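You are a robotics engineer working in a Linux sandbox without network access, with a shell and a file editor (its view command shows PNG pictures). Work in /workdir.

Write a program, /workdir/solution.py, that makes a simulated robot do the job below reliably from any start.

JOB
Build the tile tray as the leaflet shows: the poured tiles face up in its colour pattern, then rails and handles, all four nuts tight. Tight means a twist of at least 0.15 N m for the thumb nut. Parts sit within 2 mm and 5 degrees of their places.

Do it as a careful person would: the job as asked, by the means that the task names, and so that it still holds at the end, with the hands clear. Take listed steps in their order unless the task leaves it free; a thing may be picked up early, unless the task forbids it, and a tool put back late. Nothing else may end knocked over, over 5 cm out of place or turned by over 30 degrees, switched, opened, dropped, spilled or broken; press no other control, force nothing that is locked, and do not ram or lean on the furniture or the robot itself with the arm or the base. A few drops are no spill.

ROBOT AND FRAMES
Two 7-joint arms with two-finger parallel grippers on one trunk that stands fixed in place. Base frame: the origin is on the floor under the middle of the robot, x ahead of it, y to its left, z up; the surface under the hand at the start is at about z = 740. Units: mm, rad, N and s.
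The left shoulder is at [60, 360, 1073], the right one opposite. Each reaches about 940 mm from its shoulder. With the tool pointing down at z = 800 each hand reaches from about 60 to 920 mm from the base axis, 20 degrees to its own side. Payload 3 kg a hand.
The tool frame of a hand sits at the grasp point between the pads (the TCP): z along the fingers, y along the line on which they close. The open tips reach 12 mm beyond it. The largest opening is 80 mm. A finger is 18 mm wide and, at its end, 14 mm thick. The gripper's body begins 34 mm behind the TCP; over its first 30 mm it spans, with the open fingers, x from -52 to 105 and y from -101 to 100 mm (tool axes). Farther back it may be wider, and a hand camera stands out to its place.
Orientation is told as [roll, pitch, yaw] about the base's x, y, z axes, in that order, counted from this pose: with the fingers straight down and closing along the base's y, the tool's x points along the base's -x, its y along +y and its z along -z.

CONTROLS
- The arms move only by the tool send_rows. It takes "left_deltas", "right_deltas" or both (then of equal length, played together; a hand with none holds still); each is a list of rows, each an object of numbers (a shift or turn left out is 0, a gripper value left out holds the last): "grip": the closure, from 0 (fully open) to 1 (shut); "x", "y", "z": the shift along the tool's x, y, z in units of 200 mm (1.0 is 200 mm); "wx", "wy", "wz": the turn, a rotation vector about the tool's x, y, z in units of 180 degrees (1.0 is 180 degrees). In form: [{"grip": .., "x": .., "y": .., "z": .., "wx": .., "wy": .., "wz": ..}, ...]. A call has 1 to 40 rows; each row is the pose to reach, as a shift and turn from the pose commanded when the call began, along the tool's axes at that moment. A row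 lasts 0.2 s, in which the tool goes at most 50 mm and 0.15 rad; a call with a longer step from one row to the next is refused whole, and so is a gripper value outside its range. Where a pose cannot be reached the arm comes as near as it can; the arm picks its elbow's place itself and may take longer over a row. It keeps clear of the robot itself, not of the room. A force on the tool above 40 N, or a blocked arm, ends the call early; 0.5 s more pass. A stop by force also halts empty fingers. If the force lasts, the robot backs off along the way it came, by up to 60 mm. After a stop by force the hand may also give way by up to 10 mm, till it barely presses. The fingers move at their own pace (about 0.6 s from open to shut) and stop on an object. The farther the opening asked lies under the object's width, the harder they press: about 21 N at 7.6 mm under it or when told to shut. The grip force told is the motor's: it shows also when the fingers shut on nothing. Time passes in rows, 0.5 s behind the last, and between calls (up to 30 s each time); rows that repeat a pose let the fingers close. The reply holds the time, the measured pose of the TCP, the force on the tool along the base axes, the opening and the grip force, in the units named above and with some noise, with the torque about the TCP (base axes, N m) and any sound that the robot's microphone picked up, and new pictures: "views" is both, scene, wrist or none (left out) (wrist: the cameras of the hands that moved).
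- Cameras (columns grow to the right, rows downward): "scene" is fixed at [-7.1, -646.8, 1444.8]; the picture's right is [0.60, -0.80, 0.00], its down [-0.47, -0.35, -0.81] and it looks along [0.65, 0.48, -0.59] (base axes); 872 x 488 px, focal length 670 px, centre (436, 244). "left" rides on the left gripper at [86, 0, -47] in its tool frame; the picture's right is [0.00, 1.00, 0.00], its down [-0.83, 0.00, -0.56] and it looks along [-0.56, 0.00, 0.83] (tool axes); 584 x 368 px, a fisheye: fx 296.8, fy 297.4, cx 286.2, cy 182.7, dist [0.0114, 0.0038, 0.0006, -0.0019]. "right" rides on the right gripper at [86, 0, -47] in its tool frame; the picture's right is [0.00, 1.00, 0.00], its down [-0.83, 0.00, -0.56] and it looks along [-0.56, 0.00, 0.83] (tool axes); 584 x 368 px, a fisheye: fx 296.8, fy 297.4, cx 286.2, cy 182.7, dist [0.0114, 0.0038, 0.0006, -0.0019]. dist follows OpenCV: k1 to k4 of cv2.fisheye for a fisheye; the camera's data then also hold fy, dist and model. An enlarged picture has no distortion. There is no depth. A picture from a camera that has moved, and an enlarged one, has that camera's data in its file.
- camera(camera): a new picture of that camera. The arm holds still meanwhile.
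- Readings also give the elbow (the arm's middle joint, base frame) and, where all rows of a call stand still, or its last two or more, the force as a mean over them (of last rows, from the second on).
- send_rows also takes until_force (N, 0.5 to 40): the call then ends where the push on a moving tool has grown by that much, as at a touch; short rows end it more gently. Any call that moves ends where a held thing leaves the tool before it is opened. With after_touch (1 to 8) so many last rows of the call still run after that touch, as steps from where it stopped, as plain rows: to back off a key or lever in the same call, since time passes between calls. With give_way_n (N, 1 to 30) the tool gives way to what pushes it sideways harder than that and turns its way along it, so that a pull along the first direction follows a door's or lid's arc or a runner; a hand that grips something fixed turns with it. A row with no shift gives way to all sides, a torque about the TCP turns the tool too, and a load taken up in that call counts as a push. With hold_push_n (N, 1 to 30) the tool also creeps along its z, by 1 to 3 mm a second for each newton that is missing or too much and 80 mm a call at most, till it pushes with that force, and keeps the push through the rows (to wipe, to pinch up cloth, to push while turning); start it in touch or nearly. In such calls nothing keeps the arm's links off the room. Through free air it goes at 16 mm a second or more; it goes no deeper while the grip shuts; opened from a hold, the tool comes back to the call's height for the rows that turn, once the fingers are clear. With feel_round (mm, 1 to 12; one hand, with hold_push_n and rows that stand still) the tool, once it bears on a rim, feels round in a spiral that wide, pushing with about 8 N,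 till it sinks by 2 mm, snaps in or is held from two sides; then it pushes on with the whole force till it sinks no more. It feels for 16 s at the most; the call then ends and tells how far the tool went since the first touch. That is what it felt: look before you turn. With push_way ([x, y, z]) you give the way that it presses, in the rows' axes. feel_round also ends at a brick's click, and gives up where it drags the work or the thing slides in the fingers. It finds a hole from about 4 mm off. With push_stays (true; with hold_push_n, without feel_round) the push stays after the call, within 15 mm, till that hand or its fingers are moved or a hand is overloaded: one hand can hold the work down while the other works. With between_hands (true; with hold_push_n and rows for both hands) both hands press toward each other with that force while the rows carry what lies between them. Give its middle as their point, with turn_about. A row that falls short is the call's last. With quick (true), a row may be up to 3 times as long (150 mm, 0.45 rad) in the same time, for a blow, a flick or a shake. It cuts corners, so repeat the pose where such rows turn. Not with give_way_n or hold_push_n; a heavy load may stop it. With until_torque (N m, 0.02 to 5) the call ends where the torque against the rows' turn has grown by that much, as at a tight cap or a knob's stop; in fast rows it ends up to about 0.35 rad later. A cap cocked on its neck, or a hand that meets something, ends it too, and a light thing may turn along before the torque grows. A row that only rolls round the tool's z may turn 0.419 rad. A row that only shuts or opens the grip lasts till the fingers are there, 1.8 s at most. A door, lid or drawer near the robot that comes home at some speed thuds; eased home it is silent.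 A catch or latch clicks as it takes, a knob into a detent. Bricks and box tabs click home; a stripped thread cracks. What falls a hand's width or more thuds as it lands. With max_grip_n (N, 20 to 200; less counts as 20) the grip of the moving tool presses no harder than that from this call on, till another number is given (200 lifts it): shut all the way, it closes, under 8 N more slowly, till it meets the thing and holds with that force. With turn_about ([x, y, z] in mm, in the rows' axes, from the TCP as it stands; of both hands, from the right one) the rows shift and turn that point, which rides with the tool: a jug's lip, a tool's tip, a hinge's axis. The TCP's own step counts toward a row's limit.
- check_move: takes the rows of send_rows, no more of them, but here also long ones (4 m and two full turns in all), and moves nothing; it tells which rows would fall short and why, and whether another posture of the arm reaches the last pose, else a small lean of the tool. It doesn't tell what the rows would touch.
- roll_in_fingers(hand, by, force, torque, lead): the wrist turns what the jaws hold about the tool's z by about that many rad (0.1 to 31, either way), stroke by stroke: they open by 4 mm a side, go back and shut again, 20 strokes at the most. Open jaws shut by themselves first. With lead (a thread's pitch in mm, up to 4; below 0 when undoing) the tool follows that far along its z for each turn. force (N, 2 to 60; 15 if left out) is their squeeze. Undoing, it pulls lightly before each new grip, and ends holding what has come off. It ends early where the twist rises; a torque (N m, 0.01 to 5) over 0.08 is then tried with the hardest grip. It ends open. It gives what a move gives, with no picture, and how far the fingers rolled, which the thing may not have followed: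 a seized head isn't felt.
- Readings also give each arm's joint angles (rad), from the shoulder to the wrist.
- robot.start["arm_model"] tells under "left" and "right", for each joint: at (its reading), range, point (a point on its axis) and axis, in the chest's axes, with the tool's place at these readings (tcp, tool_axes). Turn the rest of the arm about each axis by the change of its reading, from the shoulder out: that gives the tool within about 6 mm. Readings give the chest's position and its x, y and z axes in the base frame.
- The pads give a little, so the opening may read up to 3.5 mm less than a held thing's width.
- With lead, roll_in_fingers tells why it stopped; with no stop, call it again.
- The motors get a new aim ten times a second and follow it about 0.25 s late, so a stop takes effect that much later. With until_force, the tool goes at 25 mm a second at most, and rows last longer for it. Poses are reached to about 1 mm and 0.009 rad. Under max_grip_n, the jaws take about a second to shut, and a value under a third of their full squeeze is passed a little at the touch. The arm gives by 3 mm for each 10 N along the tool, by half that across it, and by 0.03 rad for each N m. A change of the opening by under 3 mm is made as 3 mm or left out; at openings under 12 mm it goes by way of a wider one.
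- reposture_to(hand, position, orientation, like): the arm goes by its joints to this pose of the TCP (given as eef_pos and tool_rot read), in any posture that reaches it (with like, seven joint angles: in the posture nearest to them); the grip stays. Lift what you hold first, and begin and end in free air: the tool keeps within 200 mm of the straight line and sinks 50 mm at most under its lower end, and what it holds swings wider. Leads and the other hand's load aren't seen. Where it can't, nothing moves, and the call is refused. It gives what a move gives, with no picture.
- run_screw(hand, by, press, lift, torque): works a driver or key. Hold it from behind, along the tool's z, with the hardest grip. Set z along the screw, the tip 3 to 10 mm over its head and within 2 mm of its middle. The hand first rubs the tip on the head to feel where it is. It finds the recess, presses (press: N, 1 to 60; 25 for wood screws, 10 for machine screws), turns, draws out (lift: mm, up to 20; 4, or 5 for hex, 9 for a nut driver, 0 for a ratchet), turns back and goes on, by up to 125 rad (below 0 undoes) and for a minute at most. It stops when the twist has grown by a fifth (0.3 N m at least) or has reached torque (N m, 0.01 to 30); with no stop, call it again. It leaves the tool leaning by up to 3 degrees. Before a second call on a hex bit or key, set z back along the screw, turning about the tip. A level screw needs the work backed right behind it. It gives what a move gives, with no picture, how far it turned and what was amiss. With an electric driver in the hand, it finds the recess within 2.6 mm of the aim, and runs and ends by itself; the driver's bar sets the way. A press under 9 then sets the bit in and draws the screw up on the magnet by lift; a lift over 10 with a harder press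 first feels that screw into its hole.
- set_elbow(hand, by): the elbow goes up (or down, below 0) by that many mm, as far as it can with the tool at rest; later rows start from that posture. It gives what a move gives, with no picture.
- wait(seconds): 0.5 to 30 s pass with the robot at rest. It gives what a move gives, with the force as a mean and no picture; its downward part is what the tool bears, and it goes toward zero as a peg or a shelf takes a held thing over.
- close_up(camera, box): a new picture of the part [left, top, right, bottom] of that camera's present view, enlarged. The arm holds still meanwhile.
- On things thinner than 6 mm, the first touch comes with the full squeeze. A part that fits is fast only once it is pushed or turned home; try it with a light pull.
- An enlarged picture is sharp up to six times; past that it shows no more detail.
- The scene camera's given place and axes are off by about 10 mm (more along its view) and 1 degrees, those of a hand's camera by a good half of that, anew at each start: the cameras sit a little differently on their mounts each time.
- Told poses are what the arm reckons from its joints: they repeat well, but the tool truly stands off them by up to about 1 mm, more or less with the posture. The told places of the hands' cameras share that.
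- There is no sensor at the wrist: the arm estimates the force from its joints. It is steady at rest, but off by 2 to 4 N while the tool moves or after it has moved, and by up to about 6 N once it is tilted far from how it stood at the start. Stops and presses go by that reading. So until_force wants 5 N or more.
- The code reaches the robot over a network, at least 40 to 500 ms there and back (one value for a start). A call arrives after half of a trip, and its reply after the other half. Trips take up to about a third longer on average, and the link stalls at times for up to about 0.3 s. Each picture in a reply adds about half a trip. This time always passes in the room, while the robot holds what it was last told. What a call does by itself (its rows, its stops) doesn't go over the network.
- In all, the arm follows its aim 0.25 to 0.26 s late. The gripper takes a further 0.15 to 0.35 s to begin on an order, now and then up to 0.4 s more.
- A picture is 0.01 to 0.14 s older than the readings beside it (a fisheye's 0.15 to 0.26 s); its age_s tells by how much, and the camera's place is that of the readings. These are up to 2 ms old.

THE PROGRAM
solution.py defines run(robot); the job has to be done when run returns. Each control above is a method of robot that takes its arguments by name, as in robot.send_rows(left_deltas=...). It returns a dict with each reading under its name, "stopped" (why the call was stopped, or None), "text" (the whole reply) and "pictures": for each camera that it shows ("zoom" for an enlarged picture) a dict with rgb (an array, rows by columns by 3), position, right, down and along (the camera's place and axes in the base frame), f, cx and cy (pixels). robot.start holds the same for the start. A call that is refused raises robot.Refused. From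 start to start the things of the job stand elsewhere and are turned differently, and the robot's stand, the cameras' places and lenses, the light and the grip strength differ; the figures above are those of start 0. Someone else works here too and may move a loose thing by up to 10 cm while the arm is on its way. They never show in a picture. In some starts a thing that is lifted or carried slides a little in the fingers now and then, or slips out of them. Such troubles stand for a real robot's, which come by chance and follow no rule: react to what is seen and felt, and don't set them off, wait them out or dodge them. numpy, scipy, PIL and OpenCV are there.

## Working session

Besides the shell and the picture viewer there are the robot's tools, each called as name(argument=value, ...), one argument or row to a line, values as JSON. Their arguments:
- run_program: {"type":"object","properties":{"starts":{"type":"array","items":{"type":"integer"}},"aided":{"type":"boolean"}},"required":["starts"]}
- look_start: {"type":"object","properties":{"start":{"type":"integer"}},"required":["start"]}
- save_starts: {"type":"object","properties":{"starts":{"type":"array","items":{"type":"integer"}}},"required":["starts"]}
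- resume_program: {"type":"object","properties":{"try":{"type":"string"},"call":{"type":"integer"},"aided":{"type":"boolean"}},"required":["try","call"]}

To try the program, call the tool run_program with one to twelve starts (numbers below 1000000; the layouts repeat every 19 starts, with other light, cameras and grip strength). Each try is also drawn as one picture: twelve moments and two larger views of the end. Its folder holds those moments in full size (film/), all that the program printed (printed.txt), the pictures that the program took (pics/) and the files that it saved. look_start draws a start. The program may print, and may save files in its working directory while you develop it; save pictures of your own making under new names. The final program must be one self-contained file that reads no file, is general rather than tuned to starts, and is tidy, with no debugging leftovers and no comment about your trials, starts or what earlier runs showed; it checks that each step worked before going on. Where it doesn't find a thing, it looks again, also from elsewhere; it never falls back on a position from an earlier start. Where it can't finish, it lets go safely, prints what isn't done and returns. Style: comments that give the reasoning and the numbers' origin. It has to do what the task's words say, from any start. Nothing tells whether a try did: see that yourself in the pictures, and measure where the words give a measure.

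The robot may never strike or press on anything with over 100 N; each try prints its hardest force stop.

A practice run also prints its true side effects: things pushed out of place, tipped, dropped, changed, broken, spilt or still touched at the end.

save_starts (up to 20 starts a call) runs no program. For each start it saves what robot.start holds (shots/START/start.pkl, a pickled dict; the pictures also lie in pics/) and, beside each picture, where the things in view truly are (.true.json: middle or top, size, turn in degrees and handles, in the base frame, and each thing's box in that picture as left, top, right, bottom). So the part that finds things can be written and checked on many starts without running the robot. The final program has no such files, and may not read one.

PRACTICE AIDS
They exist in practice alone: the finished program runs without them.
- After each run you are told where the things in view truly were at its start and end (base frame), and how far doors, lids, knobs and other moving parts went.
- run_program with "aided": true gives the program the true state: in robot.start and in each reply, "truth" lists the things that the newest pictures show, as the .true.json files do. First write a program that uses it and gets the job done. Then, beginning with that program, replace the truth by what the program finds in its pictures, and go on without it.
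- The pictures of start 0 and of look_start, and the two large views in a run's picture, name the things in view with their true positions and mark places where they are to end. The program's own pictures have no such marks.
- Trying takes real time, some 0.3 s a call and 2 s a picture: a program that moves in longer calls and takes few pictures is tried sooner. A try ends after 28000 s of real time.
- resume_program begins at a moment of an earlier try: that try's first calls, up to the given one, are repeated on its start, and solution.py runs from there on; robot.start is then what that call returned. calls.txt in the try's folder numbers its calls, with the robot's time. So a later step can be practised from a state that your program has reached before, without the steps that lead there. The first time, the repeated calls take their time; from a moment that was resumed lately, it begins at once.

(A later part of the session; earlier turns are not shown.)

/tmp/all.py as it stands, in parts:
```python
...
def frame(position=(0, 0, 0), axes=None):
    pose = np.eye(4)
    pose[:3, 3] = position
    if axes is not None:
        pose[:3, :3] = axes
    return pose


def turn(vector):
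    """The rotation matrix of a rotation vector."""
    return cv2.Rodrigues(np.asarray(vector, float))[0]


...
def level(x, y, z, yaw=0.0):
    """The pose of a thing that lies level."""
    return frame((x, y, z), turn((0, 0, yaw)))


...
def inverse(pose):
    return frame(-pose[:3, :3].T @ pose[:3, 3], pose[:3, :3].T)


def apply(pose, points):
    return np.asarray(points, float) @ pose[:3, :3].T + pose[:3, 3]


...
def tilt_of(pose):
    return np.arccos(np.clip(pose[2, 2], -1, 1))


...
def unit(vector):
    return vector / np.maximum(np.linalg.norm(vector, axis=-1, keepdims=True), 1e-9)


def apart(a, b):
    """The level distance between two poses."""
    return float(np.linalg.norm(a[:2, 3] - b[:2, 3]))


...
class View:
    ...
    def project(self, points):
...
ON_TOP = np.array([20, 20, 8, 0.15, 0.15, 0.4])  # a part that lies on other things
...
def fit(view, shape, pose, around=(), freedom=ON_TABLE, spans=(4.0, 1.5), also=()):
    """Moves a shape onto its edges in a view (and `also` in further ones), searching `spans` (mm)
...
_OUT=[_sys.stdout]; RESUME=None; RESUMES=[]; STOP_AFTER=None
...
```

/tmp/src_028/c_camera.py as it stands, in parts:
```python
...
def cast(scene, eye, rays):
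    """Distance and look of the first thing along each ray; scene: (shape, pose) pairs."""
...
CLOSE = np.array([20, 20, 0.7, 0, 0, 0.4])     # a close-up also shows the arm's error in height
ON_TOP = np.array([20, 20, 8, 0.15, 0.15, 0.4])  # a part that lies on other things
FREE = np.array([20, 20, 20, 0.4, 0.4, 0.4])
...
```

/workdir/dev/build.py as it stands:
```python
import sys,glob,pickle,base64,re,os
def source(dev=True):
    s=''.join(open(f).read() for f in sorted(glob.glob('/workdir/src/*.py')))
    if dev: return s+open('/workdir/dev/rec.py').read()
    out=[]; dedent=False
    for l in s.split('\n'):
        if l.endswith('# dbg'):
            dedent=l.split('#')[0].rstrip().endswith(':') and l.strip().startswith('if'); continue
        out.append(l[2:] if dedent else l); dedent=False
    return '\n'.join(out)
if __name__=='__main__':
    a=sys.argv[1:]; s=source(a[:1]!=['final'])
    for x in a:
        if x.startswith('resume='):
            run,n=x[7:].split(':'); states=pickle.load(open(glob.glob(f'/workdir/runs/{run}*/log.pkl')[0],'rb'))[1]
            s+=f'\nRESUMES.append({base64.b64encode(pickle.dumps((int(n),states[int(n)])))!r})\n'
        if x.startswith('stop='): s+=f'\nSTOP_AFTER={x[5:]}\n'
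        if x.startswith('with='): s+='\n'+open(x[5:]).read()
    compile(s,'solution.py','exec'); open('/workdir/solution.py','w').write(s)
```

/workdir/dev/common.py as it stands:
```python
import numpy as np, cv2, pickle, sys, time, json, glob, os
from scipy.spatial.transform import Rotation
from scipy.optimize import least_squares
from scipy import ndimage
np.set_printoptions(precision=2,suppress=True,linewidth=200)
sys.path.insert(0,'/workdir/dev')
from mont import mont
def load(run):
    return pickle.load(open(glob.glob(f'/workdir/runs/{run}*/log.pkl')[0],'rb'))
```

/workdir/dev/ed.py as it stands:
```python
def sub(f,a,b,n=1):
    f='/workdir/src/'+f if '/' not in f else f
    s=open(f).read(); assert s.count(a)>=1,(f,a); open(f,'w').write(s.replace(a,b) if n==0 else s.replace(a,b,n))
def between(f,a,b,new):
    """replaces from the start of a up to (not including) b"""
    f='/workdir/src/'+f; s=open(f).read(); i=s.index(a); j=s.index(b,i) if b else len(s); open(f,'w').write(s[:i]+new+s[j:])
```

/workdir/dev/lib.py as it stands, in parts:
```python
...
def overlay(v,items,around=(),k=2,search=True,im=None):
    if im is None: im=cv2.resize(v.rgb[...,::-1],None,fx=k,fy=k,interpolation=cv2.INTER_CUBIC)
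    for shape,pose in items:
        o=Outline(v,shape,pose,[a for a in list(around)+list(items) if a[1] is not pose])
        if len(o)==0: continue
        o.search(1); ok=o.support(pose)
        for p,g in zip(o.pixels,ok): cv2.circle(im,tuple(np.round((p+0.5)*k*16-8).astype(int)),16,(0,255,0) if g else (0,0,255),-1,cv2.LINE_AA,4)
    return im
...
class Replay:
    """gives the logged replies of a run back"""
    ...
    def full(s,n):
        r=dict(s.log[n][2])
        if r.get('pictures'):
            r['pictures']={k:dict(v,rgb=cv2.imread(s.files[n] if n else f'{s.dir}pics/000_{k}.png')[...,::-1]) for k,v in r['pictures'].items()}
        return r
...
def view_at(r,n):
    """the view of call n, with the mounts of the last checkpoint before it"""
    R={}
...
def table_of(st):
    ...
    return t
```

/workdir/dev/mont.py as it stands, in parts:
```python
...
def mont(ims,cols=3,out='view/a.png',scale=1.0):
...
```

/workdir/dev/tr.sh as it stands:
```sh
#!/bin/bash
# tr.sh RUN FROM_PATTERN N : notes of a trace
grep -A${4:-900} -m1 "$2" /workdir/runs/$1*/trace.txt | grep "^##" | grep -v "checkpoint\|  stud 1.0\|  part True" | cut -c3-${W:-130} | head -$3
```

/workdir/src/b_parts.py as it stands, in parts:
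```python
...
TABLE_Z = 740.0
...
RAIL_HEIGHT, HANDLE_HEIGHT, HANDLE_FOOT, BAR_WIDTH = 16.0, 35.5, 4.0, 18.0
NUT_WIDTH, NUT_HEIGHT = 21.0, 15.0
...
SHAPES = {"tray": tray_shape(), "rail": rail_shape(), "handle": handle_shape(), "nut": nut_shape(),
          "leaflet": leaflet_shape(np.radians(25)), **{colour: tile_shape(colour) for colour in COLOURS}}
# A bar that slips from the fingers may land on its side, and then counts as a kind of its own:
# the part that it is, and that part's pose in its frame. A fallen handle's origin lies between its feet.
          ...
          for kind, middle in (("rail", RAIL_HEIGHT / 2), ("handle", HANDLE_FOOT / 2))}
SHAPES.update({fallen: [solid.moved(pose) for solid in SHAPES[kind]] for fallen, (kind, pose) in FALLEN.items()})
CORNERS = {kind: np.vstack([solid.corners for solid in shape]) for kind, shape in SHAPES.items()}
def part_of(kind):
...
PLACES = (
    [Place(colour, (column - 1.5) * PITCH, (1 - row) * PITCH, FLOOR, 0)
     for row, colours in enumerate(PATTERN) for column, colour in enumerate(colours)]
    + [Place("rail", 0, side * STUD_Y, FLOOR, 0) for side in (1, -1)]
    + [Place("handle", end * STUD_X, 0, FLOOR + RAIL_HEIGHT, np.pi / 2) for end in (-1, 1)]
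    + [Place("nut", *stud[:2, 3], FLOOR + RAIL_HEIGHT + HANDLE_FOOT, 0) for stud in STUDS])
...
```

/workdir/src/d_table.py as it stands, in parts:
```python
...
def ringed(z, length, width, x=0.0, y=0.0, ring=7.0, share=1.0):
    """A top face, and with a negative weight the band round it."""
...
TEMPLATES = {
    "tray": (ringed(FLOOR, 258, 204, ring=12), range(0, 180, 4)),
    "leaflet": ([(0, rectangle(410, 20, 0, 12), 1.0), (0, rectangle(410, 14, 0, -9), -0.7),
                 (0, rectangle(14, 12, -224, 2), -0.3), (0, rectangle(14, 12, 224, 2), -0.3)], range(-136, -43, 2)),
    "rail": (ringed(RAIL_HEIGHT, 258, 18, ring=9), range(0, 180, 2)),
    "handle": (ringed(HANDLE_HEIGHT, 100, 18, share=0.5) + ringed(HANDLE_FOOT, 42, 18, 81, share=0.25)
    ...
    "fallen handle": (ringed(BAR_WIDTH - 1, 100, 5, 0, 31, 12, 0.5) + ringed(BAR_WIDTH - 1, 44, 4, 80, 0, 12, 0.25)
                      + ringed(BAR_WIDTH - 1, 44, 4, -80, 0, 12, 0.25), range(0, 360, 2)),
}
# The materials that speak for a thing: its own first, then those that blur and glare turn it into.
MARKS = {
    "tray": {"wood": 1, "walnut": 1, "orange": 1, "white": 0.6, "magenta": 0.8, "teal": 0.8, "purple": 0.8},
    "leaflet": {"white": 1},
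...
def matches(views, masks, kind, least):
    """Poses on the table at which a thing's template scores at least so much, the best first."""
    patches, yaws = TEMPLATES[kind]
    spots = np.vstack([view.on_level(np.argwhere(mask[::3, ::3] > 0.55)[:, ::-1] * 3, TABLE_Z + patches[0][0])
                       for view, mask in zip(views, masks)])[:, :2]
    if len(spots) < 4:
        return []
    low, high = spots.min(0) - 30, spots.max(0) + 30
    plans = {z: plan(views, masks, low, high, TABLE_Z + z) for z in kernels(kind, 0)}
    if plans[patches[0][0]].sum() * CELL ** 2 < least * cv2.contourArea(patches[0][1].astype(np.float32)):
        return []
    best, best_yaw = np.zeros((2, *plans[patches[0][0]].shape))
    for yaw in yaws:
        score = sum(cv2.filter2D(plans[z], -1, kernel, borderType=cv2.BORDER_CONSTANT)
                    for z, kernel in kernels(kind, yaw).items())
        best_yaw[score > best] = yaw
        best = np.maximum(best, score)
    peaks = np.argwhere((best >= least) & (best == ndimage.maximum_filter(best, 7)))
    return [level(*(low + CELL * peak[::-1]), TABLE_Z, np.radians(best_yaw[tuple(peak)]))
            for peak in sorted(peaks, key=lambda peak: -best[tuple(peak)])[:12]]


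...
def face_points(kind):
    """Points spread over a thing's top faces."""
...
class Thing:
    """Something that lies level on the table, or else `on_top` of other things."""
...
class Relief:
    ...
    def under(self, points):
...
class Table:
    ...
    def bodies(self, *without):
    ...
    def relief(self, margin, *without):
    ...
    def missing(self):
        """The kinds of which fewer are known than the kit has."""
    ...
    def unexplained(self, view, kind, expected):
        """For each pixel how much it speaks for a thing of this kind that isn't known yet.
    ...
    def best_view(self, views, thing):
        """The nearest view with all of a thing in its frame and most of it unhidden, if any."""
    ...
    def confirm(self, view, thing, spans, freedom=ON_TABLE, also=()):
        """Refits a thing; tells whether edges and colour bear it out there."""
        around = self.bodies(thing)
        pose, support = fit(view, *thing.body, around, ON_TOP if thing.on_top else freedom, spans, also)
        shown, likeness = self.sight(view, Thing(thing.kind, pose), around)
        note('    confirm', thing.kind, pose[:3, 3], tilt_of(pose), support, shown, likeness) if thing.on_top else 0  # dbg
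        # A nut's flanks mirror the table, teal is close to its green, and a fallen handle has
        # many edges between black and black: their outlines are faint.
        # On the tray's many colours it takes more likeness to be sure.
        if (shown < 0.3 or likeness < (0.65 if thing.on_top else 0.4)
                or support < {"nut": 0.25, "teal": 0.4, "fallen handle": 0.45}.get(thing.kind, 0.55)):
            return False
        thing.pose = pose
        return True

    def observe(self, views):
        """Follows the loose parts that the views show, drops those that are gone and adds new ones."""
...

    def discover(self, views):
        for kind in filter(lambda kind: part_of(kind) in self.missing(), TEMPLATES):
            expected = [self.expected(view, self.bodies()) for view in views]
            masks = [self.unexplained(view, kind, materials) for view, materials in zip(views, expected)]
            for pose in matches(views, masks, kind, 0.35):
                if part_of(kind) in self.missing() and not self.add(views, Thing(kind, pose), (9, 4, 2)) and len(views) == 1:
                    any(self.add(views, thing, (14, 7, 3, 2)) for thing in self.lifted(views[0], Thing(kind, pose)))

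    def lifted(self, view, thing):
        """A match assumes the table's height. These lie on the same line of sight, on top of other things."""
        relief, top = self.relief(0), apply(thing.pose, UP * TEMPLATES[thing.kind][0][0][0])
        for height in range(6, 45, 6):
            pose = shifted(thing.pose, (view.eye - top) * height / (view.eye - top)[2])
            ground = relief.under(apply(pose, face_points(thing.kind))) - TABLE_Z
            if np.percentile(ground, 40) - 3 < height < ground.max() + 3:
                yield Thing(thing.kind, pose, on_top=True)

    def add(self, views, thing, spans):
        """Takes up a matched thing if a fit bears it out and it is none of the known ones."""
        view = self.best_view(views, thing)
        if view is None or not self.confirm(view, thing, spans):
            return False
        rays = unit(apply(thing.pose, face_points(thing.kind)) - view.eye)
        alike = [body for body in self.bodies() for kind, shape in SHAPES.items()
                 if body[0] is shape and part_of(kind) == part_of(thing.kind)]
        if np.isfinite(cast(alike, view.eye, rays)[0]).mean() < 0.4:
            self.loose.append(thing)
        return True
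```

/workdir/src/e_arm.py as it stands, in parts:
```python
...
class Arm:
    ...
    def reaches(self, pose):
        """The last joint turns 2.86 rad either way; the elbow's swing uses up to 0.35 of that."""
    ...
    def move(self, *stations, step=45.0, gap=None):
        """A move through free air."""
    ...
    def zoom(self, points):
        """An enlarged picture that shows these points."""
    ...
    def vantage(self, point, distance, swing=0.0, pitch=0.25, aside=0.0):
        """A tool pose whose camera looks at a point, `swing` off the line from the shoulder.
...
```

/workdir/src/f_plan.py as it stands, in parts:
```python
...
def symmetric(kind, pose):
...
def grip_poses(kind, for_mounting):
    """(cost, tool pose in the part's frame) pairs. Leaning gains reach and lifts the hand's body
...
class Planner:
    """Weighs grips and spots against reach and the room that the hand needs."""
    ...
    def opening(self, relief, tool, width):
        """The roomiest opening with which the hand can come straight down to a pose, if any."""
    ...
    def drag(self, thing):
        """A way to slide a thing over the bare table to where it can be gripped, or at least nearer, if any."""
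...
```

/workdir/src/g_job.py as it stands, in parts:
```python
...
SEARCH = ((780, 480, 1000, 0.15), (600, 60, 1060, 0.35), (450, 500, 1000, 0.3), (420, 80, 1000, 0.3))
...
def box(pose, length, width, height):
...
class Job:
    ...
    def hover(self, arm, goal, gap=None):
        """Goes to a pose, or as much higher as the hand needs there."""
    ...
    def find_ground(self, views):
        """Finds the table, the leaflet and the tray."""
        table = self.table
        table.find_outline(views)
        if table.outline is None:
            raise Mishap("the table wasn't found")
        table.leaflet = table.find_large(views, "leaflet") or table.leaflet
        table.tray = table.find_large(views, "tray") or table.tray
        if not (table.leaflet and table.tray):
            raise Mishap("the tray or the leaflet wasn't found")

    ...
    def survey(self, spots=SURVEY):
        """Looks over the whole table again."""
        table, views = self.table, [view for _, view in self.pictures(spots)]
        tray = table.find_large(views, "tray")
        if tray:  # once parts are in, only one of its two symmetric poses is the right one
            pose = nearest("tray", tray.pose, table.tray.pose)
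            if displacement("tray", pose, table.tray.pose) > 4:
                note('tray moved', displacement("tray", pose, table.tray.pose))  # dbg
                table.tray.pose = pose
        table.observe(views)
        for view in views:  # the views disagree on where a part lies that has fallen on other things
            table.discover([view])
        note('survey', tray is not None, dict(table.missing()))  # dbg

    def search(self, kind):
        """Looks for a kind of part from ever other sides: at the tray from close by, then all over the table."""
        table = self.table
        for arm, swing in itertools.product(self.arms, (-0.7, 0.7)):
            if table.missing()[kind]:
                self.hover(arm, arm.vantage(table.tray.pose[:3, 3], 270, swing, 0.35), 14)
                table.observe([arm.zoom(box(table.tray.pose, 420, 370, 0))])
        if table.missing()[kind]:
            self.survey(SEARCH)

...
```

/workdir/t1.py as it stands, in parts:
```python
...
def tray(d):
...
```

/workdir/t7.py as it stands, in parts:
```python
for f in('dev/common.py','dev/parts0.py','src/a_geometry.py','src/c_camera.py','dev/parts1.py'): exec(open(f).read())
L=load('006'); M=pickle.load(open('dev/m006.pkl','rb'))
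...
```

run_program(
  starts=[307,308,310,311],
)

```text
start 307: the program ran to its end; ended at 1116 s after 641 calls; force stops 0; side effects: none; picture: runs/033_start307/film.png
truly, at the start (base frame, mm): tray base middle [695.0, -47.0, 760.0], turned -53.0 degrees; poured tile middle [863.0, 169.0, 744.0], turned -83.0 degrees; poured tile middle [674.0, 394.0, 744.0], turned -78.0 degrees; poured tile middle [582.0, 332.0, 744.0], turned 136.0 degrees; poured tile middle [753.0, 235.0, 744.0], turned 154.0 degrees; poured tile middle [574.0, 542.0, 744.0], turned -65.0 degrees; poured tile middle [583.0, 203.0, 744.0], turned 171.0 degrees; poured tile middle [679.0, 177.0, 744.0], turned 175.0 degrees; poured tile middle [671.0, 284.0, 744.0], turned -79.0 degrees; poured tile middle [503.0, 209.0, 744.0], turned -48.0 degrees; poured tile middle [891.0, 383.0, 744.0], turned 166.0 degrees; poured tile middle [677.0, 522.0, 744.0], turned -115.0 degrees; poured tile middle [844.0, 255.0, 744.0], turned -178.0 degrees; side rail middle [507.0, -200.0, 748.0], turned -92.0 degrees; tray handle middle [675.0, -309.0, 758.0], turned -80.0 degrees; side rail middle [683.0, -249.0, 748.0], turned 2.0 degrees
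truly, at the end (base frame, mm): tray base middle [643.0, -39.0, 760.0], turned -76.0 degrees; poured tile middle [863.0, 169.0, 744.0], turned -83.0 degrees; poured tile middle [620.0, 201.0, 744.0], turned 90.0 degrees; poured tile middle [636.0, -13.0, 756.0], turned -165.0 degrees; poured tile middle [714.0, -104.0, 756.0], turned -166.0 degrees; poured tile middle [623.0, 38.0, 756.0], turned -165.0 degrees; poured tile middle [649.0, -65.0, 756.0], turned -167.0 degrees; poured tile middle [585.0, -26.0, 756.0], turned -166.0 degrees; poured tile middle [598.0, -78.0, 756.0], turned -166.0 degrees; poured tile middle [572.0, 26.0, 756.0], turned 14.0 degrees; poured tile middle [742.0, 21.0, 754.0], turned 81.0 degrees; poured tile middle [662.0, -116.0, 756.0], turned -76.0 degrees; poured tile middle [611.0, -129.0, 756.0], turned 104.0 degrees; side rail middle [620.0, -479.0, 748.0], turned -150.0 degrees; tray handle middle [675.0, -309.0, 758.0], turned -80.0 degrees; side rail middle [683.0, -249.0, 748.0], turned 2.0 degrees
drop 1 magenta 50; mishap at 1 magenta x
mishap at 1 magenta a part can't be gripped where it lies
mishap at 1 magenta the part doesn't show clearly from close by
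drop 4 magenta 90; mishap at 4 magenta x
drop 6 teal 90; mishap at 6 teal x
mishap at 6 teal the part doesn't show clearly from close by
drop 9 teal 20; mishap at 9 teal x
mishap at 9 teal the part doesn't show clearly from close by
mishap at 9 teal the part has been moved
mishap at 9 teal a part can't be gripped where it lies
mishap at 9 teal a part can't be gripped where it lies
mishap at 9 teal a part can't be gripped where it lies
mishap at 9 teal a part can't be gripped where it lies
mishap at 9 teal a part can't be gripped where it lies
mishap at 9 teal a part can't be gripped where it lies
Not finished, since a part can't be gripped where it lies. Still to be mounted: {'teal': 1, 'magenta': 1, 'orange': 1, 'rail': 2, 'handle': 2, 'nut': 4}

start 308: the program ran to its end; ended at 1980 s after 1103 calls; force stops 0; side effects: none; picture: runs/033_start308/film.png
truly, at the start (base frame, mm): tray base middle [695.0, 80.0, 760.0], turned -90.0 degrees; poured tile middle [872.0, 422.0, 744.0], turned -165.0 degrees; poured tile middle [567.0, 308.0, 744.0], turned -82.0 degrees; poured tile middle [662.0, 399.0, 744.0], turned -41.0 degrees; poured tile middle [807.0, 523.0, 744.0], turned -1.0 degrees; poured tile middle [520.0, 68.0, 744.0], turned -69.0 degrees; poured tile middle [767.0, 256.0, 744.0], turned 83.0 degrees; poured tile middle [540.0, 156.0, 744.0], turned 75.0 degrees; poured tile middle [533.0, 408.0, 744.0], turned 83.0 degrees; poured tile middle [798.0, 337.0, 744.0], turned -170.0 degrees; poured tile middle [593.0, 555.0, 744.0], turned 65.0 degrees; poured tile middle [649.0, 302.0, 744.0], turned 98.0 degrees; poured tile middle [746.0, 415.0, 744.0], turned 79.0 degrees; side rail middle [874.0, 131.0, 748.0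], turned 84.0 degrees; tray handle middle [695.0, -455.0, 758.0], turned -51.0 degrees; side rail middle [623.0, -132.0, 748.0], turned 2.0 degrees
truly, at the end (base frame, mm): tray base middle [673.0, 76.0, 760.0], turned -101.0 degrees; poured tile middle [740.0, 144.0, 756.0], turned 79.0 degrees; poured tile middle [730.0, 92.0, 756.0], turned 169.0 degrees; poured tile middle [720.0, 40.0, 756.0], turned 169.0 degrees; poured tile middle [710.0, -12.0, 756.0], turned -101.0 degrees; poured tile middle [688.0, 154.0, 756.0], turned -100.0 degrees; poured tile middle [678.0, 102.0, 756.0], turned 80.0 degrees; poured tile middle [626.0, 111.0, 756.0], turned -11.0 degrees; poured tile middle [616.0, 59.0, 756.0], turned 79.0 degrees; poured tile middle [636.0, 164.0, 756.0], turned 79.0 degrees; poured tile middle [668.0, 50.0, 756.0], turned -101.0 degrees; poured tile middle [658.0, -3.0, 756.0], turned -11.0 degrees; poured tile middle [606.0, 7.0, 756.0], turned 79.0 degrees; side rail middle [764.0, 59.0, 760.0], turned 79.0 degrees; tray handle middle [695.0, 192.0, 786.0], turned -101.0 degrees; side rail middle [581.0, 93.0, 760.0], turned -101.0 degrees
drop 1 magenta 90; mishap at 1 magenta x
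drop 4 magenta 20; mishap at 4 magenta x
mishap at 4 magenta a part is no longer where it was: {'magenta': 1}
drop 6 teal 20; mishap at 6 teal x
drop 9 teal 0; mishap at 9 teal x
mending 9 teal
mishap at 9 teal the part isn't in its place
mending 9 teal
drop 11 orange 0; mishap at 11 orange x
drop 12 rail 0; mishap at 12 rail x
drop 13 rail 20; mishap at 13 rail x
drop 14 handle 0; mishap at 14 handle x
drop 15 handle 20; mishap at 15 handle x
drop 16 nut 0; mishap at 16 nut x
drop 18 nut 20; mishap at 18 nut x
mishap at 18 nut there is no room for the fingers
mishap at 18 nut there is no room for the fingers
mishap at 18 nut the part doesn't show clearly from close by
mishap at 18 nut the part doesn't show clearly from close by
drop 19 nut 90; mishap at 19 nut x

start 310: the program ran to its end; ended at 2134 s after 1220 calls; force stops 0; side effects: none; picture: runs/033_start310/film.png
truly, at the start (base frame, mm): tray base middle [789.0, 19.0, 760.0], turned -84.0 degrees; poured tile middle [819.0, 474.0, 744.0], turned -98.0 degrees; poured tile middle [821.0, 231.0, 744.0], turned -124.0 degrees; poured tile middle [723.0, 233.0, 744.0], turned 49.0 degrees; poured tile middle [807.0, 347.0, 744.0], turned -9.0 degrees; poured tile middle [663.0, 318.0, 744.0], turned -172.0 degrees; poured tile middle [567.0, 319.0, 744.0], turned 166.0 degrees; poured tile middle [578.0, 161.0, 744.0], turned -34.0 degrees; poured tile middle [742.0, 562.0, 744.0], turned -89.0 degrees; poured tile middle [576.0, 536.0, 744.0], turned -107.0 degrees; poured tile middle [591.0, 454.0, 744.0], turned -179.0 degrees; poured tile middle [733.0, 406.0, 744.0], turned 105.0 degrees; poured tile middle [885.0, 368.0, 744.0], turned -155.0 degrees; side rail middle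 [781.0, -179.0, 748.0], turned 15.0 degrees; tray handle middle [684.0, -503.0, 758.0], turned 94.0 degrees; side rail middle [574.0, -35.0, 748.0], turned -103.0 degrees
truly, at the end (base frame, mm): tray base middle [663.0, -19.0, 760.0], turned -82.0 degrees; poured tile middle [704.0, 67.0, 756.0], turned -171.0 degrees; poured tile middle [712.0, 15.0, 756.0], turned -81.0 degrees; poured tile middle [719.0, -38.0, 756.0], turned 98.0 degrees; poured tile middle [599.0, 52.0, 756.0], turned 8.0 degrees; poured tile middle [614.0, -53.0, 756.0], turned 98.0 degrees; poured tile middle [667.0, -46.0, 756.0], turned -171.0 degrees; poured tile middle [659.0, 7.0, 756.0], turned 8.0 degrees; poured tile middle [651.0, 59.0, 756.0], turned -172.0 degrees; poured tile middle [727.0, -90.0, 756.0], turned -82.0 degrees; poured tile middle [607.0, -1.0, 756.0], turned 98.0 degrees; poured tile middle [674.0, -98.0, 756.0], turned 8.0 degrees; poured tile middle [623.0, -106.0, 756.0], turned 98.0 degrees; side rail middle [571.0, -33.0, 760.0], turned 99.0 degrees; tray handle middle [646.0, 98.0, 786.0], turned 99.0 degrees; side rail middle [756.0, -6.0, 760.0], turned 99.0 degrees
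mishap at 0 orange the fingers shut to 0.0 mm on a thing 48.0 mm wide
mishap at 0 orange stopped in row 4 (left hand): the held thing left the tool; the comman
drop 1 magenta 130; mishap at 1 magenta x
drop 4 magenta 0; mishap at 4 magenta x
drop 6 teal 0; mishap at 6 teal x
mishap at 8 purple stopped in row 6 (left hand): the held thing left the tool; the comman
drop 9 teal 0; mishap at 9 teal x
drop 11 orange 50; mishap at 11 orange x
mishap at 11 orange the part has been moved
drop 12 rail 90; mishap at 12 rail x
mishap at 13 rail the part has been moved
drop 13 rail 20; mishap at 13 rail x
drop 14 handle 20; mishap at 14 handle x
drop 15 handle 90; mishap at 15 handle x
drop 16 nut 20; mishap at 16 nut x
drop 18 nut 130; mishap at 18 nut x
mishap at 18 nut the part won't go into its place
drop 19 nut 20; mishap at 19 nut x
solution.py:1725: RuntimeWarning: invalid value encountered in arccos
  note('pick', thing.kind, arm.name, thing.pose[:3, 3], 'cost', grip.cost, 'lean', np.degrees(np.arccos(-way[2, 2])), 'swing', arm.swing)  # dbg
mishap at 19 nut the part doesn't show clearly from close by
mishap at 19 nut the part doesn't show clearly from close by
mishap at 19 nut the part doesn't show clearly from close by
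mishap at 19 nut the part doesn't show clearly from close by
mishap at 19 nut the part doesn't show clearly from close by
mishap at 19 nut the part doesn't show clearly from close by
mishap at 19 nut the part doesn't show clearly from close by
mishap at 19 nut the part doesn't show clearly from close by
Not finished, since the part doesn't show clearly from close by. Still to be mounted: {'nut': 1}

start 311: the program ran to its end; ended at 1811 s after 1000 calls; force stops 0; side effects: none; picture: runs/033_start311/film.png
truly, at the start (base frame, mm): tray base middle [725.0, 16.0, 760.0], turned -83.0 degrees; poured tile middle [585.0, 506.0, 744.0], turned -41.0 degrees; poured tile middle [623.0, 309.0, 744.0], turned 24.0 degrees; poured tile middle [551.0, 404.0, 744.0], turned -84.0 degrees; poured tile middle [790.0, 469.0, 744.0], turned -145.0 degrees; poured tile middle [618.0, 204.0, 744.0], turned -63.0 degrees; poured tile middle [523.0, 144.0, 744.0], turned 129.0 degrees; poured tile middle [836.0, 244.0, 744.0], turned 46.0 degrees; poured tile middle [534.0, 288.0, 744.0], turned 9.0 degrees; poured tile middle [923.0, 332.0, 744.0], turned -78.0 degrees; poured tile middle [710.0, 248.0, 744.0], turned 53.0 degrees; poured tile middle [695.0, 424.0, 744.0], turned -80.0 degrees; poured tile middle [540.0, -25.0, 744.0], turned -120.0 degrees; side rail middle [675.0, -150.0, 748.0], turned 0.0 degrees; tray handle middle [876.0, -293.0, 758.0], turned -122.0 degrees; side rail middle [641.0, -206.0, 748.0], turned 9.0 degrees
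truly, at the end (base frame, mm): tray base middle [611.0, -40.0, 760.0], turned -84.0 degrees; poured tile middle [566.0, -124.0, 756.0], turned -175.0 degrees; poured tile middle [661.0, -8.0, 756.0], turned -84.0 degrees; poured tile middle [608.0, -14.0, 756.0], turned 96.0 degrees; poured tile middle [549.0, 33.0, 756.0], turned 96.0 degrees; poured tile middle [618.0, -119.0, 756.0], turned -174.0 degrees; poured tile middle [556.0, -19.0, 756.0], turned -174.0 degrees; poured tile middle [666.0, -61.0, 756.0], turned 96.0 degrees; poured tile middle [602.0, 39.0, 756.0], turned -84.0 degrees; poured tile middle [671.0, -114.0, 756.0], turned -174.0 degrees; poured tile middle [614.0, -66.0, 756.0], turned 96.0 degrees; poured tile middle [560.0, -72.0, 756.0], turned -174.0 degrees; poured tile middle [655.0, 44.0, 756.0], turned -174.0 degrees; side rail middle [518.0, -49.0, 760.0], turned 96.0 degrees; tray handle middle [876.0, -293.0, 758.0], turned -122.0 degrees; side rail middle [709.0, -64.0, 767.0], turned 85.0 degrees
mishap at 0 orange the part doesn't show in the fingers
mishap at 0 orange a part is no longer where it was: {'purple': 1}
drop 1 magenta 130; mishap at 1 magenta x
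drop 4 magenta 90; mishap at 4 magenta x
drop 6 teal 90; mishap at 6 teal x
drop 9 teal 0; mishap at 9 teal x
drop 11 orange 90; mishap at 11 orange x
drop 12 rail 50; mishap at 12 rail x
drop 13 rail 50; mishap at 13 rail x
mishap at 13 rail no rail part is to be seen
mishap at 13 rail no rail part is to be seen
mishap at 13 rail no rail part is to be seen
mishap at 13 rail no rail part is to be seen
mishap at 13 rail no rail part is to be seen
mishap at 13 rail the part doesn't show clearly from close by
mishap at 13 rail no rail part is to be seen
mishap at 13 rail no rail part is to be seen
Not finished, since no rail part is to be seen. Still to be mounted: {'rail': 1, 'handle': 2, 'nut': 4}
```

```bash
cd /workdir; cat > /tmp/s8.py <<'EOF'
from lib import *
ims=[]
for name,ks in (('033_start307',None),('033_start310',None),('033_start311',None)):
    r=Replay(name); lines=open(r.dir+'trace.txt').read().split('\n')
    i=max(k for k,l in enumerate(lines) if 'DROP' in l); n0=int([l for l in lines[:i] if l[:1].isdigit()][-1].split()[0])
    ns=[n for n,(a,b,c) in sorted(r.log.items()) if a=='close_up' and n>n0]; print(name,n0,ns)
    for n in ns[:1]+ns[2:3]: ims.append(view_at(r,n)[0].rgb[...,::-1])
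mont([ims[k] for k in(0,2,4,1,3,5)],3,scale=0.75)
EOF
dev/py /tmp/s8.py
```

```text
033_start307 491 [511, 550, 555, 557]
033_start310 1042 [1061, 1064, 1083, 1086, 1105, 1108, 1127, 1130, 1149, 1152, 1171, 1174, 1193, 1196, 1215, 1218]
033_start311 659 [677, 679, 682, 684, 703, 705, 708, 710, 745, 747, 750, 752, 787, 789, 792, 794, 829, 831, 834, 836, 871, 873, 876, 878, 912, 915, 932, 934, 937, 939, 974, 976, 979, 981]
```

View /workdir/view/a.png

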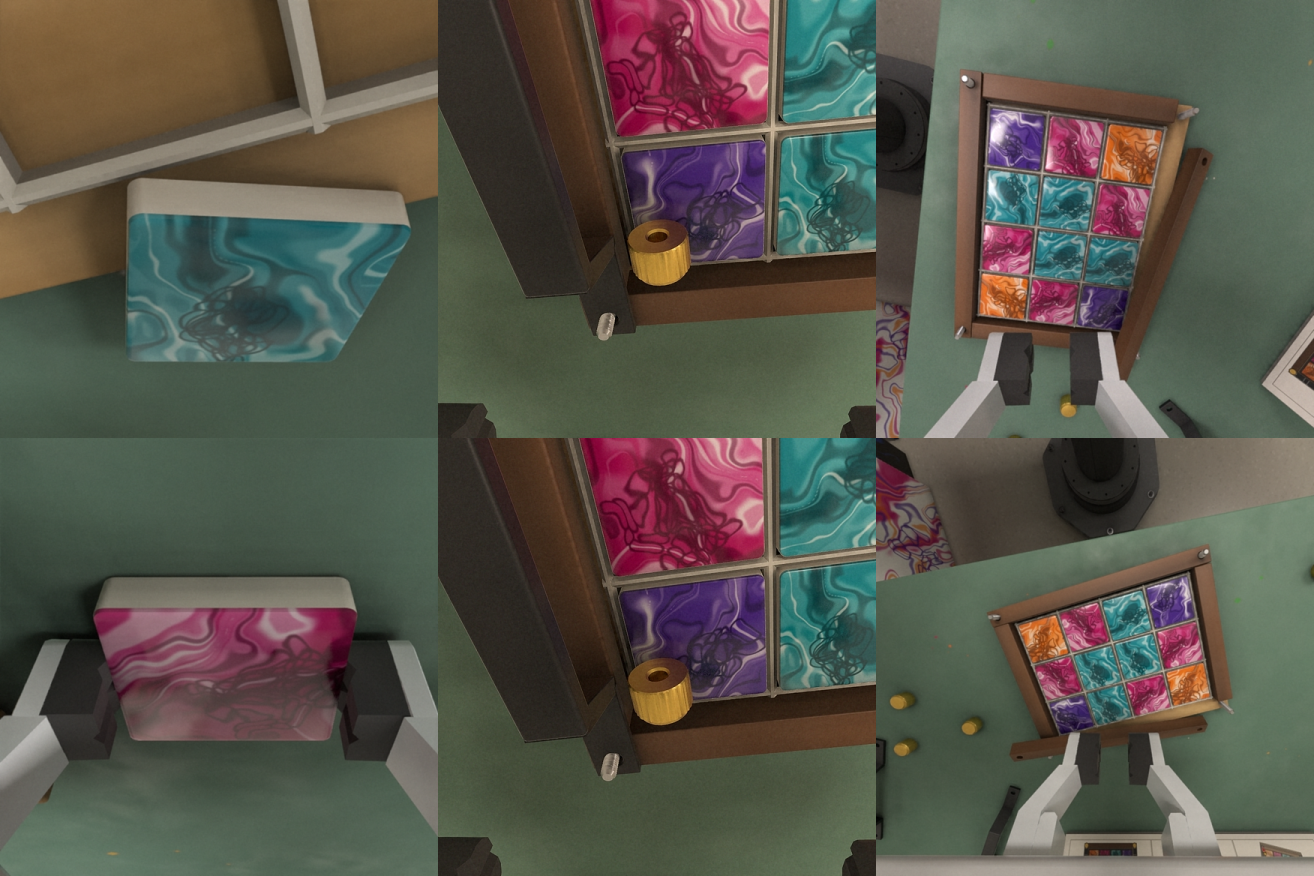

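```bash
cd /workdir && W=140 dev/tr.sh 033_start307 "DROP 9" 400 | grep -v "confirm" | head -24; W=140 dev/tr.sh 033_start311 "DROP 13" 14; cat > /tmp/s9.py <<'EOF'
from lib import *
import lib
r=Replay('033_start307'); st=r.states[max(r.states)]; T=table_of(st)
class Rb: start={'pictures':{h:dict(d['lens'],rgb=np.full((368,584,3),(100,120,98),np.uint8)) for h,d in zip(('left','right'),st['arms'])}}
arms=[Arm(Rb,dict(st['readings']),h) for h in('left','right')]; P=Planner(T,arms)
for th in T.loose:
    if th.on_top:
        print(th.kind,th.pose[:3,3],th.pose[:3,2],tilt_of(th.pose)); rel=T.relief(2,th); c=Counter()
        for pose,(cost,g) in itertools.product(symmetric(th.kind,th.pose),grip_poses(th.kind,False)):
            t=pose@g; c[(bool(P.opening(rel,t,48)),any(a.reaches(t) for a in arms))]+=1
        print(c, P.move([th],arms,()), P.drag(th))
EOF
dev/py /tmp/s9.py
```

```text
 DROP 9 20
 !!! MISHAP x
 survey True {}
 pick teal left [738.63  16.37 740.  ] cost 1.69 lean 11.46 swing 0.13
   part False [738.63  16.37 740.  ] 88.57 moved [0. 0. 0.]
 !!! MISHAP the part doesn't show clearly from close by
 survey True {}
 pick teal left [738.95  16.15 740.  ] cost 1.21 lean 0.00 swing 0.19
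 !!! MISHAP the part has been moved
 survey True {}
 pick magenta left [657.01 159.21 740.  ] cost 0.00 lean 0.00 swing 0.21
   picked 0.79 [0.23 0.02 0.  ] [-0. -0.  0.]
   held 0.91 0.92 [-0.   -0.01  0.  ] [-0.  0. -0.]
 set down magenta [620. 200. 740.]
 !!! MISHAP a part can't be gripped where it lies
 survey True {}
 !!! MISHAP a part can't be gripped where it lies
 survey True {}
 !!! MISHAP a part can't be gripped where it lies
 survey True {}
 !!! MISHAP a part can't be gripped where it lies
 survey True {}
 !!! MISHAP a part can't be gripped where it lies
 survey True {}
 DROP 13 50
 !!! MISHAP x
     confirm rail [709.08 -61.86 749.98] 0.28 0.48 1.00 1.00
     confirm rail [707.02 -63.84 755.99] 0.32 0.48 1.00 1.00
     confirm rail [706.22 -64.96 759.27] 0.31 0.48 1.00 1.00
     confirm rail [710.35 -60.83 746.96] 0.24 0.49 1.00 1.00
     confirm rail [707.36 -63.59 754.99] 0.31 0.50 1.00 1.00
     confirm rail [705.59 -66.14 762.29] 0.29 0.45 1.00 1.00
     confirm fallen rail [710.11 -61.8  748.16] 0.20 0.37 1.00 1.00
     confirm fallen rail [705.77 -64.95 758.12] 0.34 0.40 1.00 1.00
     confirm fallen rail [704.79 -66.46 762.08] 0.33 0.40 1.00 0.98
     confirm rail [708.68 -87.82 755.74] 0.05 0.26 1.00 0.75
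     confirm rail [704.39 -93.95 762.99] 0.07 0.26 1.00 0.75
     confirm rail [713.76 -51.85 746.23] 0.15 0.42 0.80 0.96
```

```bash
cd /workdir && cat > /tmp/s10.py <<'EOF'
from lib import *
from scipy.optimize import linprog
r=Replay('033_start311'); ims=[]
vs=[view_at(r,n) for n in (677,679,682,684)]; T=table_of(vs[0][1]); T.loose=[t for t in T.loose if 'rail' not in t.kind]
pose0=level(709,-64,757,np.radians(85))
around=T.bodies()
for v,_ in vs:
    p,s=fit(v,SHAPES['rail'],pose0,around,ON_TOP,(14,7,3,2)); print(p[:3,3],(inverse(p)[:3,2]),s)
p,s=fit(vs[0][0],SHAPES['rail'],pose0,around,ON_TOP*(1,1,1,3,1,1),(14,7,3,2,1.5),[v for v,_ in vs[1:]]); print('all',p[:3,3],inverse(p)[:3,2],s, apply(p,[(-129,0,0),(129,0,0)]))
for v,_ in vs:
    im=overlay(v,[(SHAPES['rail'],p)],around,k=2); px=v.project(apply(p,CORNERS['rail']))*2; lo=np.maximum(px.min(0)-40,0).astype(int); hi=(px.max(0)+40).astype(int)
    im=im[lo[1]:hi[1],lo[0]:hi[0]]; ims.append(im if im.shape[0]>im.shape[1] else np.rot90(im))
mont(ims,4)
EOF
dev/py /tmp/s10.py
```

```text
[707.1  -64.34 759.67] [-0.13  0.13  0.98] 0.4789473684210526
[710.81 -68.75 755.3 ] [-0.04  0.06  1.  ] 0.3310810810810811
[708.6  -69.44 757.92] [-0.05 -0.04  1.  ] 0.381294964028777
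[712.22 -66.38 754.17] [-0.24 -0.14  0.96] 0.33727810650887574
all [715.42 -64.52 762.71] [-0.13 -0.84  0.53] 0.681917211328976 [[ 704.19 -191.94  779.36]
 [ 726.65   62.91  746.06]]
```

View /workdir/view/a.png

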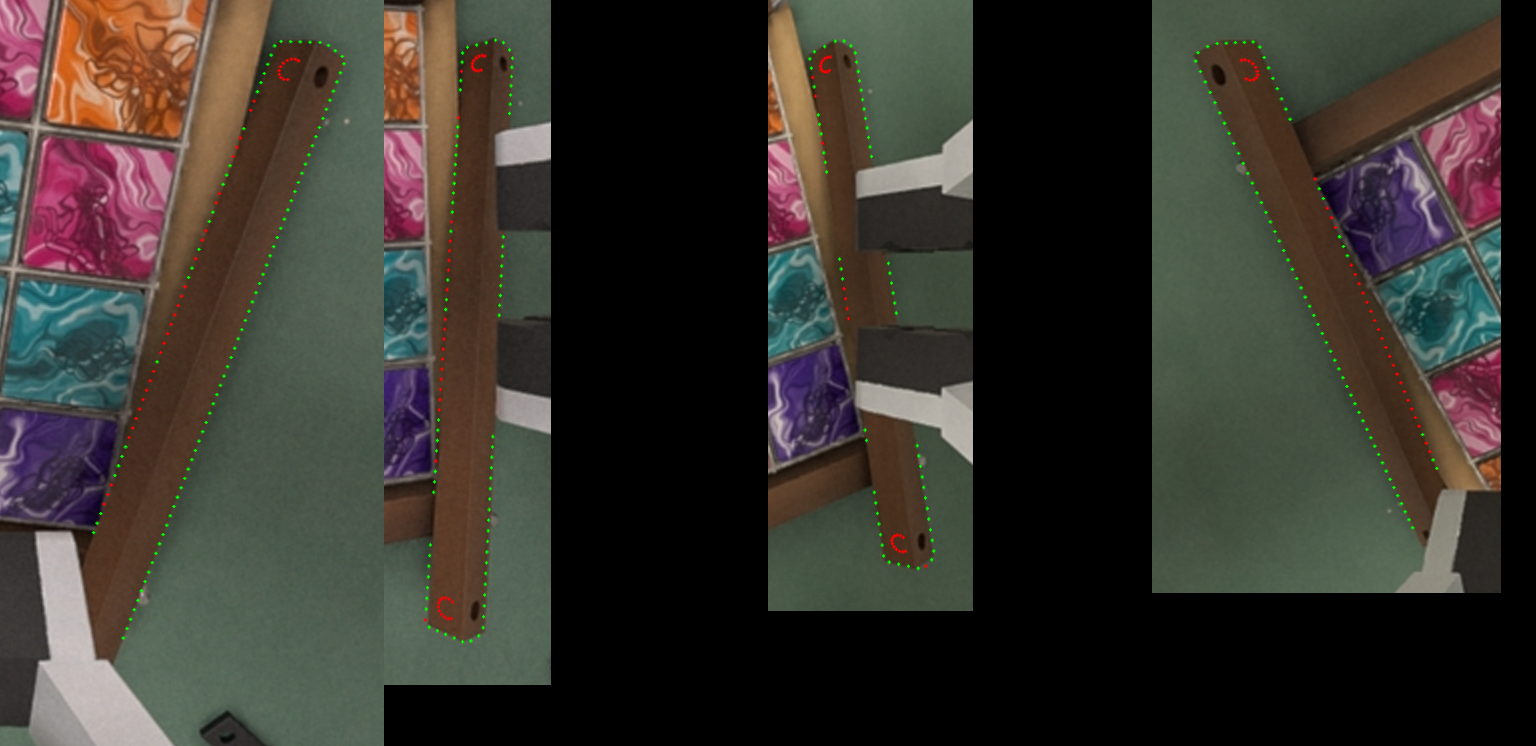

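```bash
cd /workdir && cat > /tmp/e6.py <<'EOF'
from ed import *
between('b_parts.py','# A bar that slips from the fingers may land','SHAPES.update(','''# A part that slips from the fingers may land on another face, and then counts as a kind of its own:
# the part that it is, and that part's pose in its frame. A fallen handle's origin lies between its
# feet, and a fallen nut's cap faces along x.
FALLEN = {
    "fallen rail": ("rail", frame((0, -RAIL_HEIGHT / 2, 8.85), turn((-np.pi / 2, 0, 0)))),
    "fallen handle": ("handle", frame((0, -HANDLE_FOOT / 2, 8.9), turn((-np.pi / 2, 0, 0)))),
    "fallen nut": ("nut", frame((-NUT_HEIGHT / 2, 0, 10.4), turn((0, np.pi / 2, 0)))),
    "upturned nut": ("nut", frame((0, 0, NUT_HEIGHT), turn((0, np.pi, 0)))),
}
''')
sub('d_table.py','''range(0, 360, 2)),
''','''range(0, 360, 2)),
    # From afar these pass for upright nuts: a close-up tells them apart.
    "fallen nut": (ringed(NUT_WIDTH - 2, 12, 12), []),
    "upturned nut": (ringed(NUT_HEIGHT - 1, 17, 17), []),
''')
sub('d_table.py','''    if len(spots) < 4:
''','''    if len(spots) < 4 or not yaws:
''')
sub('d_table.py','{"nut": 0.25, "teal": 0.4, "fallen handle": 0.45}.get(thing.kind, 0.55)','{"nut": 0.25, "teal": 0.4, "handle": 0.45}.get(part_of(thing.kind), 0.55)')
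between('d_table.py','    def discover(self, views):','    def lifted(','''    def discover(self, views):
        for kind in filter(lambda kind: part_of(kind) in self.missing(), TEMPLATES):
            expected = [self.expected(view, self.bodies()) for view in views]
            masks = [self.unexplained(view, kind, materials) for view, materials in zip(views, expected)]
            for pose in matches(views, masks, kind, 0.35):
                if part_of(kind) in self.missing():
                    self.add(views, Thing(kind, pose))
            # The views disagree on where a part lies that has fallen on other things.
            for view, mask in zip(views, masks):
                for pose in matches([view], [mask], kind, 0.35) if part_of(kind) in self.missing() else ():
                    if part_of(kind) in self.missing():
                        any(self.add(views, thing) for thing in (Thing(kind, pose), *self.lifted(view, Thing(kind, pose))))

''')
between('d_table.py','    def add(self, views, thing, spans):','        rays = unit(','''    def add(self, views, thing):
        """Takes up a matched thing if a fit bears it out, there is room for it and it is none of the known ones."""
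        view = self.best_view(views, thing)
        also = [other for other in views if other is not view and thing.on_top]
        if view is None or not self.confirm(view, thing, (14, 7, 3, 2) if thing.on_top else (9, 4, 2), also=also):
            return False
        rays = unit(apply(thing.pose, face_points(thing.kind)) - view.eye)
''')
sub('d_table.py','''        rays = unit(apply(thing.pose, face_points(thing.kind)) - view.eye)
        rays = unit(''','        rays = unit(')
sub('d_table.py','''        if np.isfinite(cast(alike, view.eye, rays)[0]).mean() < 0.4:
            self.loose.append(thing)
        return True''','''        if np.isfinite(cast(alike, view.eye, rays)[0]).mean() > 0.4:
            return True
        underside = apply(thing.pose, face_points(thing.kind) * (1, 1, 0))
        if not thing.on_top and (self.relief(0).under(underside) > TABLE_Z + 3).mean() > 0.1:
            return False
        self.loose.append(thing)
        return True''')
sub('c_camera.py','ON_TOP = np.array([20, 20, 8, 0.15, 0.15, 0.4])','ON_TOP = np.array([20, 20, 8, 0.35, 0.2, 0.4])')
sub('g_job.py','''        for view in views:  # the views disagree on where a part lies that has fallen on other things
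            table.discover([view])
''','')
between('g_job.py','''        table = self.table
        for arm, swing in itertools.product(self.arms, (-0.7, 0.7)):''','''        if table.missing()[kind]:
            self.survey(SEARCH)''','''        table, views = self.table, []
        for arm in self.arms:
            if table.missing()[kind]:
                for swing in (-0.7, 0.7):
                    self.hover(arm, arm.vantage(table.tray.pose[:3, 3], 270, swing, 0.35), 14)
                    views.append(arm.zoom(box(table.tray.pose, 420, 370, 0)))
                table.observe(views)
''')
EOF
dev/py /tmp/e6.py; cat > /tmp/s11.py <<'EOF'
# replays the looks after each injected drop: what is found?
from lib import *
import io,re
from lib import _OUT
import lib
for name in sys.argv[1:]:
    r=Replay(name); lines=open(r.dir+'trace.txt').read().split('\n')
    for i,l in enumerate(lines):
        if not l.startswith('## DROP'): continue
        place=PLACES[int(l.split()[2])]; t0=time.time()
        j=next(k for k in range(i,len(lines)) if lines[k].startswith(('## checkpoint')))
        calls=[(int(x.split()[0]),x.split()[1]) for x in lines[i:j] if re.match(r'\d+ (camera|close_up)',x)]
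        n1=int(lines[j].split()[2]); after=r.states[n1]; T=table_of(after)
        before=r.states[max(k for k in r.states if k<calls[0][0])]
        # the thing that the run itself came up with
        old=[t for t in T.loose if part_of(t.kind)==place.kind and not any(x[0]==t.kind and np.linalg.norm(x[1][:3,3]-t.pose[:3,3])<6 for x in before['loose'])]
        for t in old: T.loose.remove(t)
        known=list(T.loose); _OUT[0]=io.StringIO()
        views=[view_at(r,n)[0] for n,c in calls if c=='camera'][:6]; T.observe(views); how='survey'
        z=[view_at(r,n)[0] for n,c in calls if c=='close_up']
        for k in (2,4):
            if T.missing() and len(z)>k-2: T.observe(z[:k]); how=f'zoom{k}'
        f=lambda ts:[f'{t.kind} {(t.pose[:3,3]-(0,0,740)).round().astype(int)} {tilt_of(t.pose):.2f}{"T"*t.on_top}' for t in ts]
        print(name[-3:],l[8:],'old',*f(old),'| new',how,*f([t for t in T.loose if t not in known]),'%.0fs'%(time.time()-t0),flush=True)
EOF
dev/py /tmp/s11.py 033_start307 033_start308 > /tmp/o1.txt 2>&1 & dev/py /tmp/s11.py 033_start310 033_start311 > /tmp/o2.txt 2>&1; wait; cat /tmp/o1.txt /tmp/o2.txt
```

```text
307 1 50 old magenta [606 -37   9] 0.04T | new survey magenta [607 -30  17] 0.03T 1s
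307 4 90 old magenta [667   0  11] 0.06T | new survey magenta [667   3  17] 0.04T 1s
307 6 90 old teal [621  85  27] 0.07T | new survey teal [621  85  28] 0.05T 1s
307 9 20 old teal [739  16   0] 0.00 | new survey teal [741  20   8] 0.34T 1s
308 1 90 old magenta [537  68   0] 0.00 | new survey magenta [537  68   0] 0.00 1s
308 4 20 old magenta [660  32  12] 0.05T | new survey magenta [659  36  20] 0.11T 1s
308 6 20 old teal [707 144  10] 0.06T | new survey teal [705 147  20] 0.05T 1s
308 9 0 old | new survey 0s
308 11 0 old | new survey 0s
308 12 0 old rail [553 103   0] 0.00 | new survey rail [553 103   0] 0.00 1s
308 13 20 old rail [805  74   0] 0.00 | new survey rail [805  74   0] 0.00 1s
308 14 0 old handle [649 -69   0] 0.00 | new survey handle [649 -69   0] 0.00 1s
308 15 20 old | new survey 0s
308 16 0 old nut [566  -3  24] 0.24T | new survey nut [565 -19  38] 0.19T 1s
308 18 20 old nut [614 178  28] 0.19T | new survey nut [613 178  27] 0.31T 1s
308 19 90 old nut [ 788 -135    0] 0.00 | new survey nut [ 788 -135    0] 0.00 0s
310 1 130 old magenta [633  71  20] 0.29T | new survey magenta [633  73  24] 0.28T 1s
310 4 0 old | new survey 0s
310 6 0 old | new survey 0s
310 9 0 old | new survey 0s
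310 11 50 old orange [715 137   0] 0.00 | new survey 1s
310 12 90 old rail [ 556 -123    0] 0.00 | new survey rail [ 556 -123    0] 0.00 2s
310 13 20 old rail [782 -12   0] 0.00 | new survey rail [782 -12   0] 0.00 1s
310 14 20 old handle [ 687 -199    0] 0.00 | new survey handle [ 687 -199    0] 0.00 1s
310 15 90 old handle [654  34  28] 0.03T | new survey handle [654  33  28] 0.02T 1s
310 16 20 old nut [ 610 -223    0] 0.00 | new survey nut [ 610 -223    0] 0.00 1s
310 18 130 old nut [538 -39   0] 0.00 | new survey nut [538 -39   0] 0.00 1s
310 19 20 old nut [ 738 -101   18] 0.04T | new survey nut [ 739 -104   26] 0.27T 1s
311 1 130 old magenta [592  43  15] 0.19T | new survey magenta [593  48  23] 0.24T 1s
311 4 90 old magenta [620 -30  15] 0.05T | new survey magenta [619 -28  18] 0.04T 1s
311 6 90 old teal [595  73  30] 0.05T | new survey teal [595  71  28] 0.02T 1s
311 9 0 old | new survey 0s
311 11 90 old orange [624 -46  24] 0.10T | new survey orange [625 -45  20] 0.05T 1s
311 12 50 old rail [475 -90   0] 0.00 | new survey rail [475 -90   0] 0.00 1s
311 13 50 old | new survey rail [715 -65  22] 0.91T 3s
```

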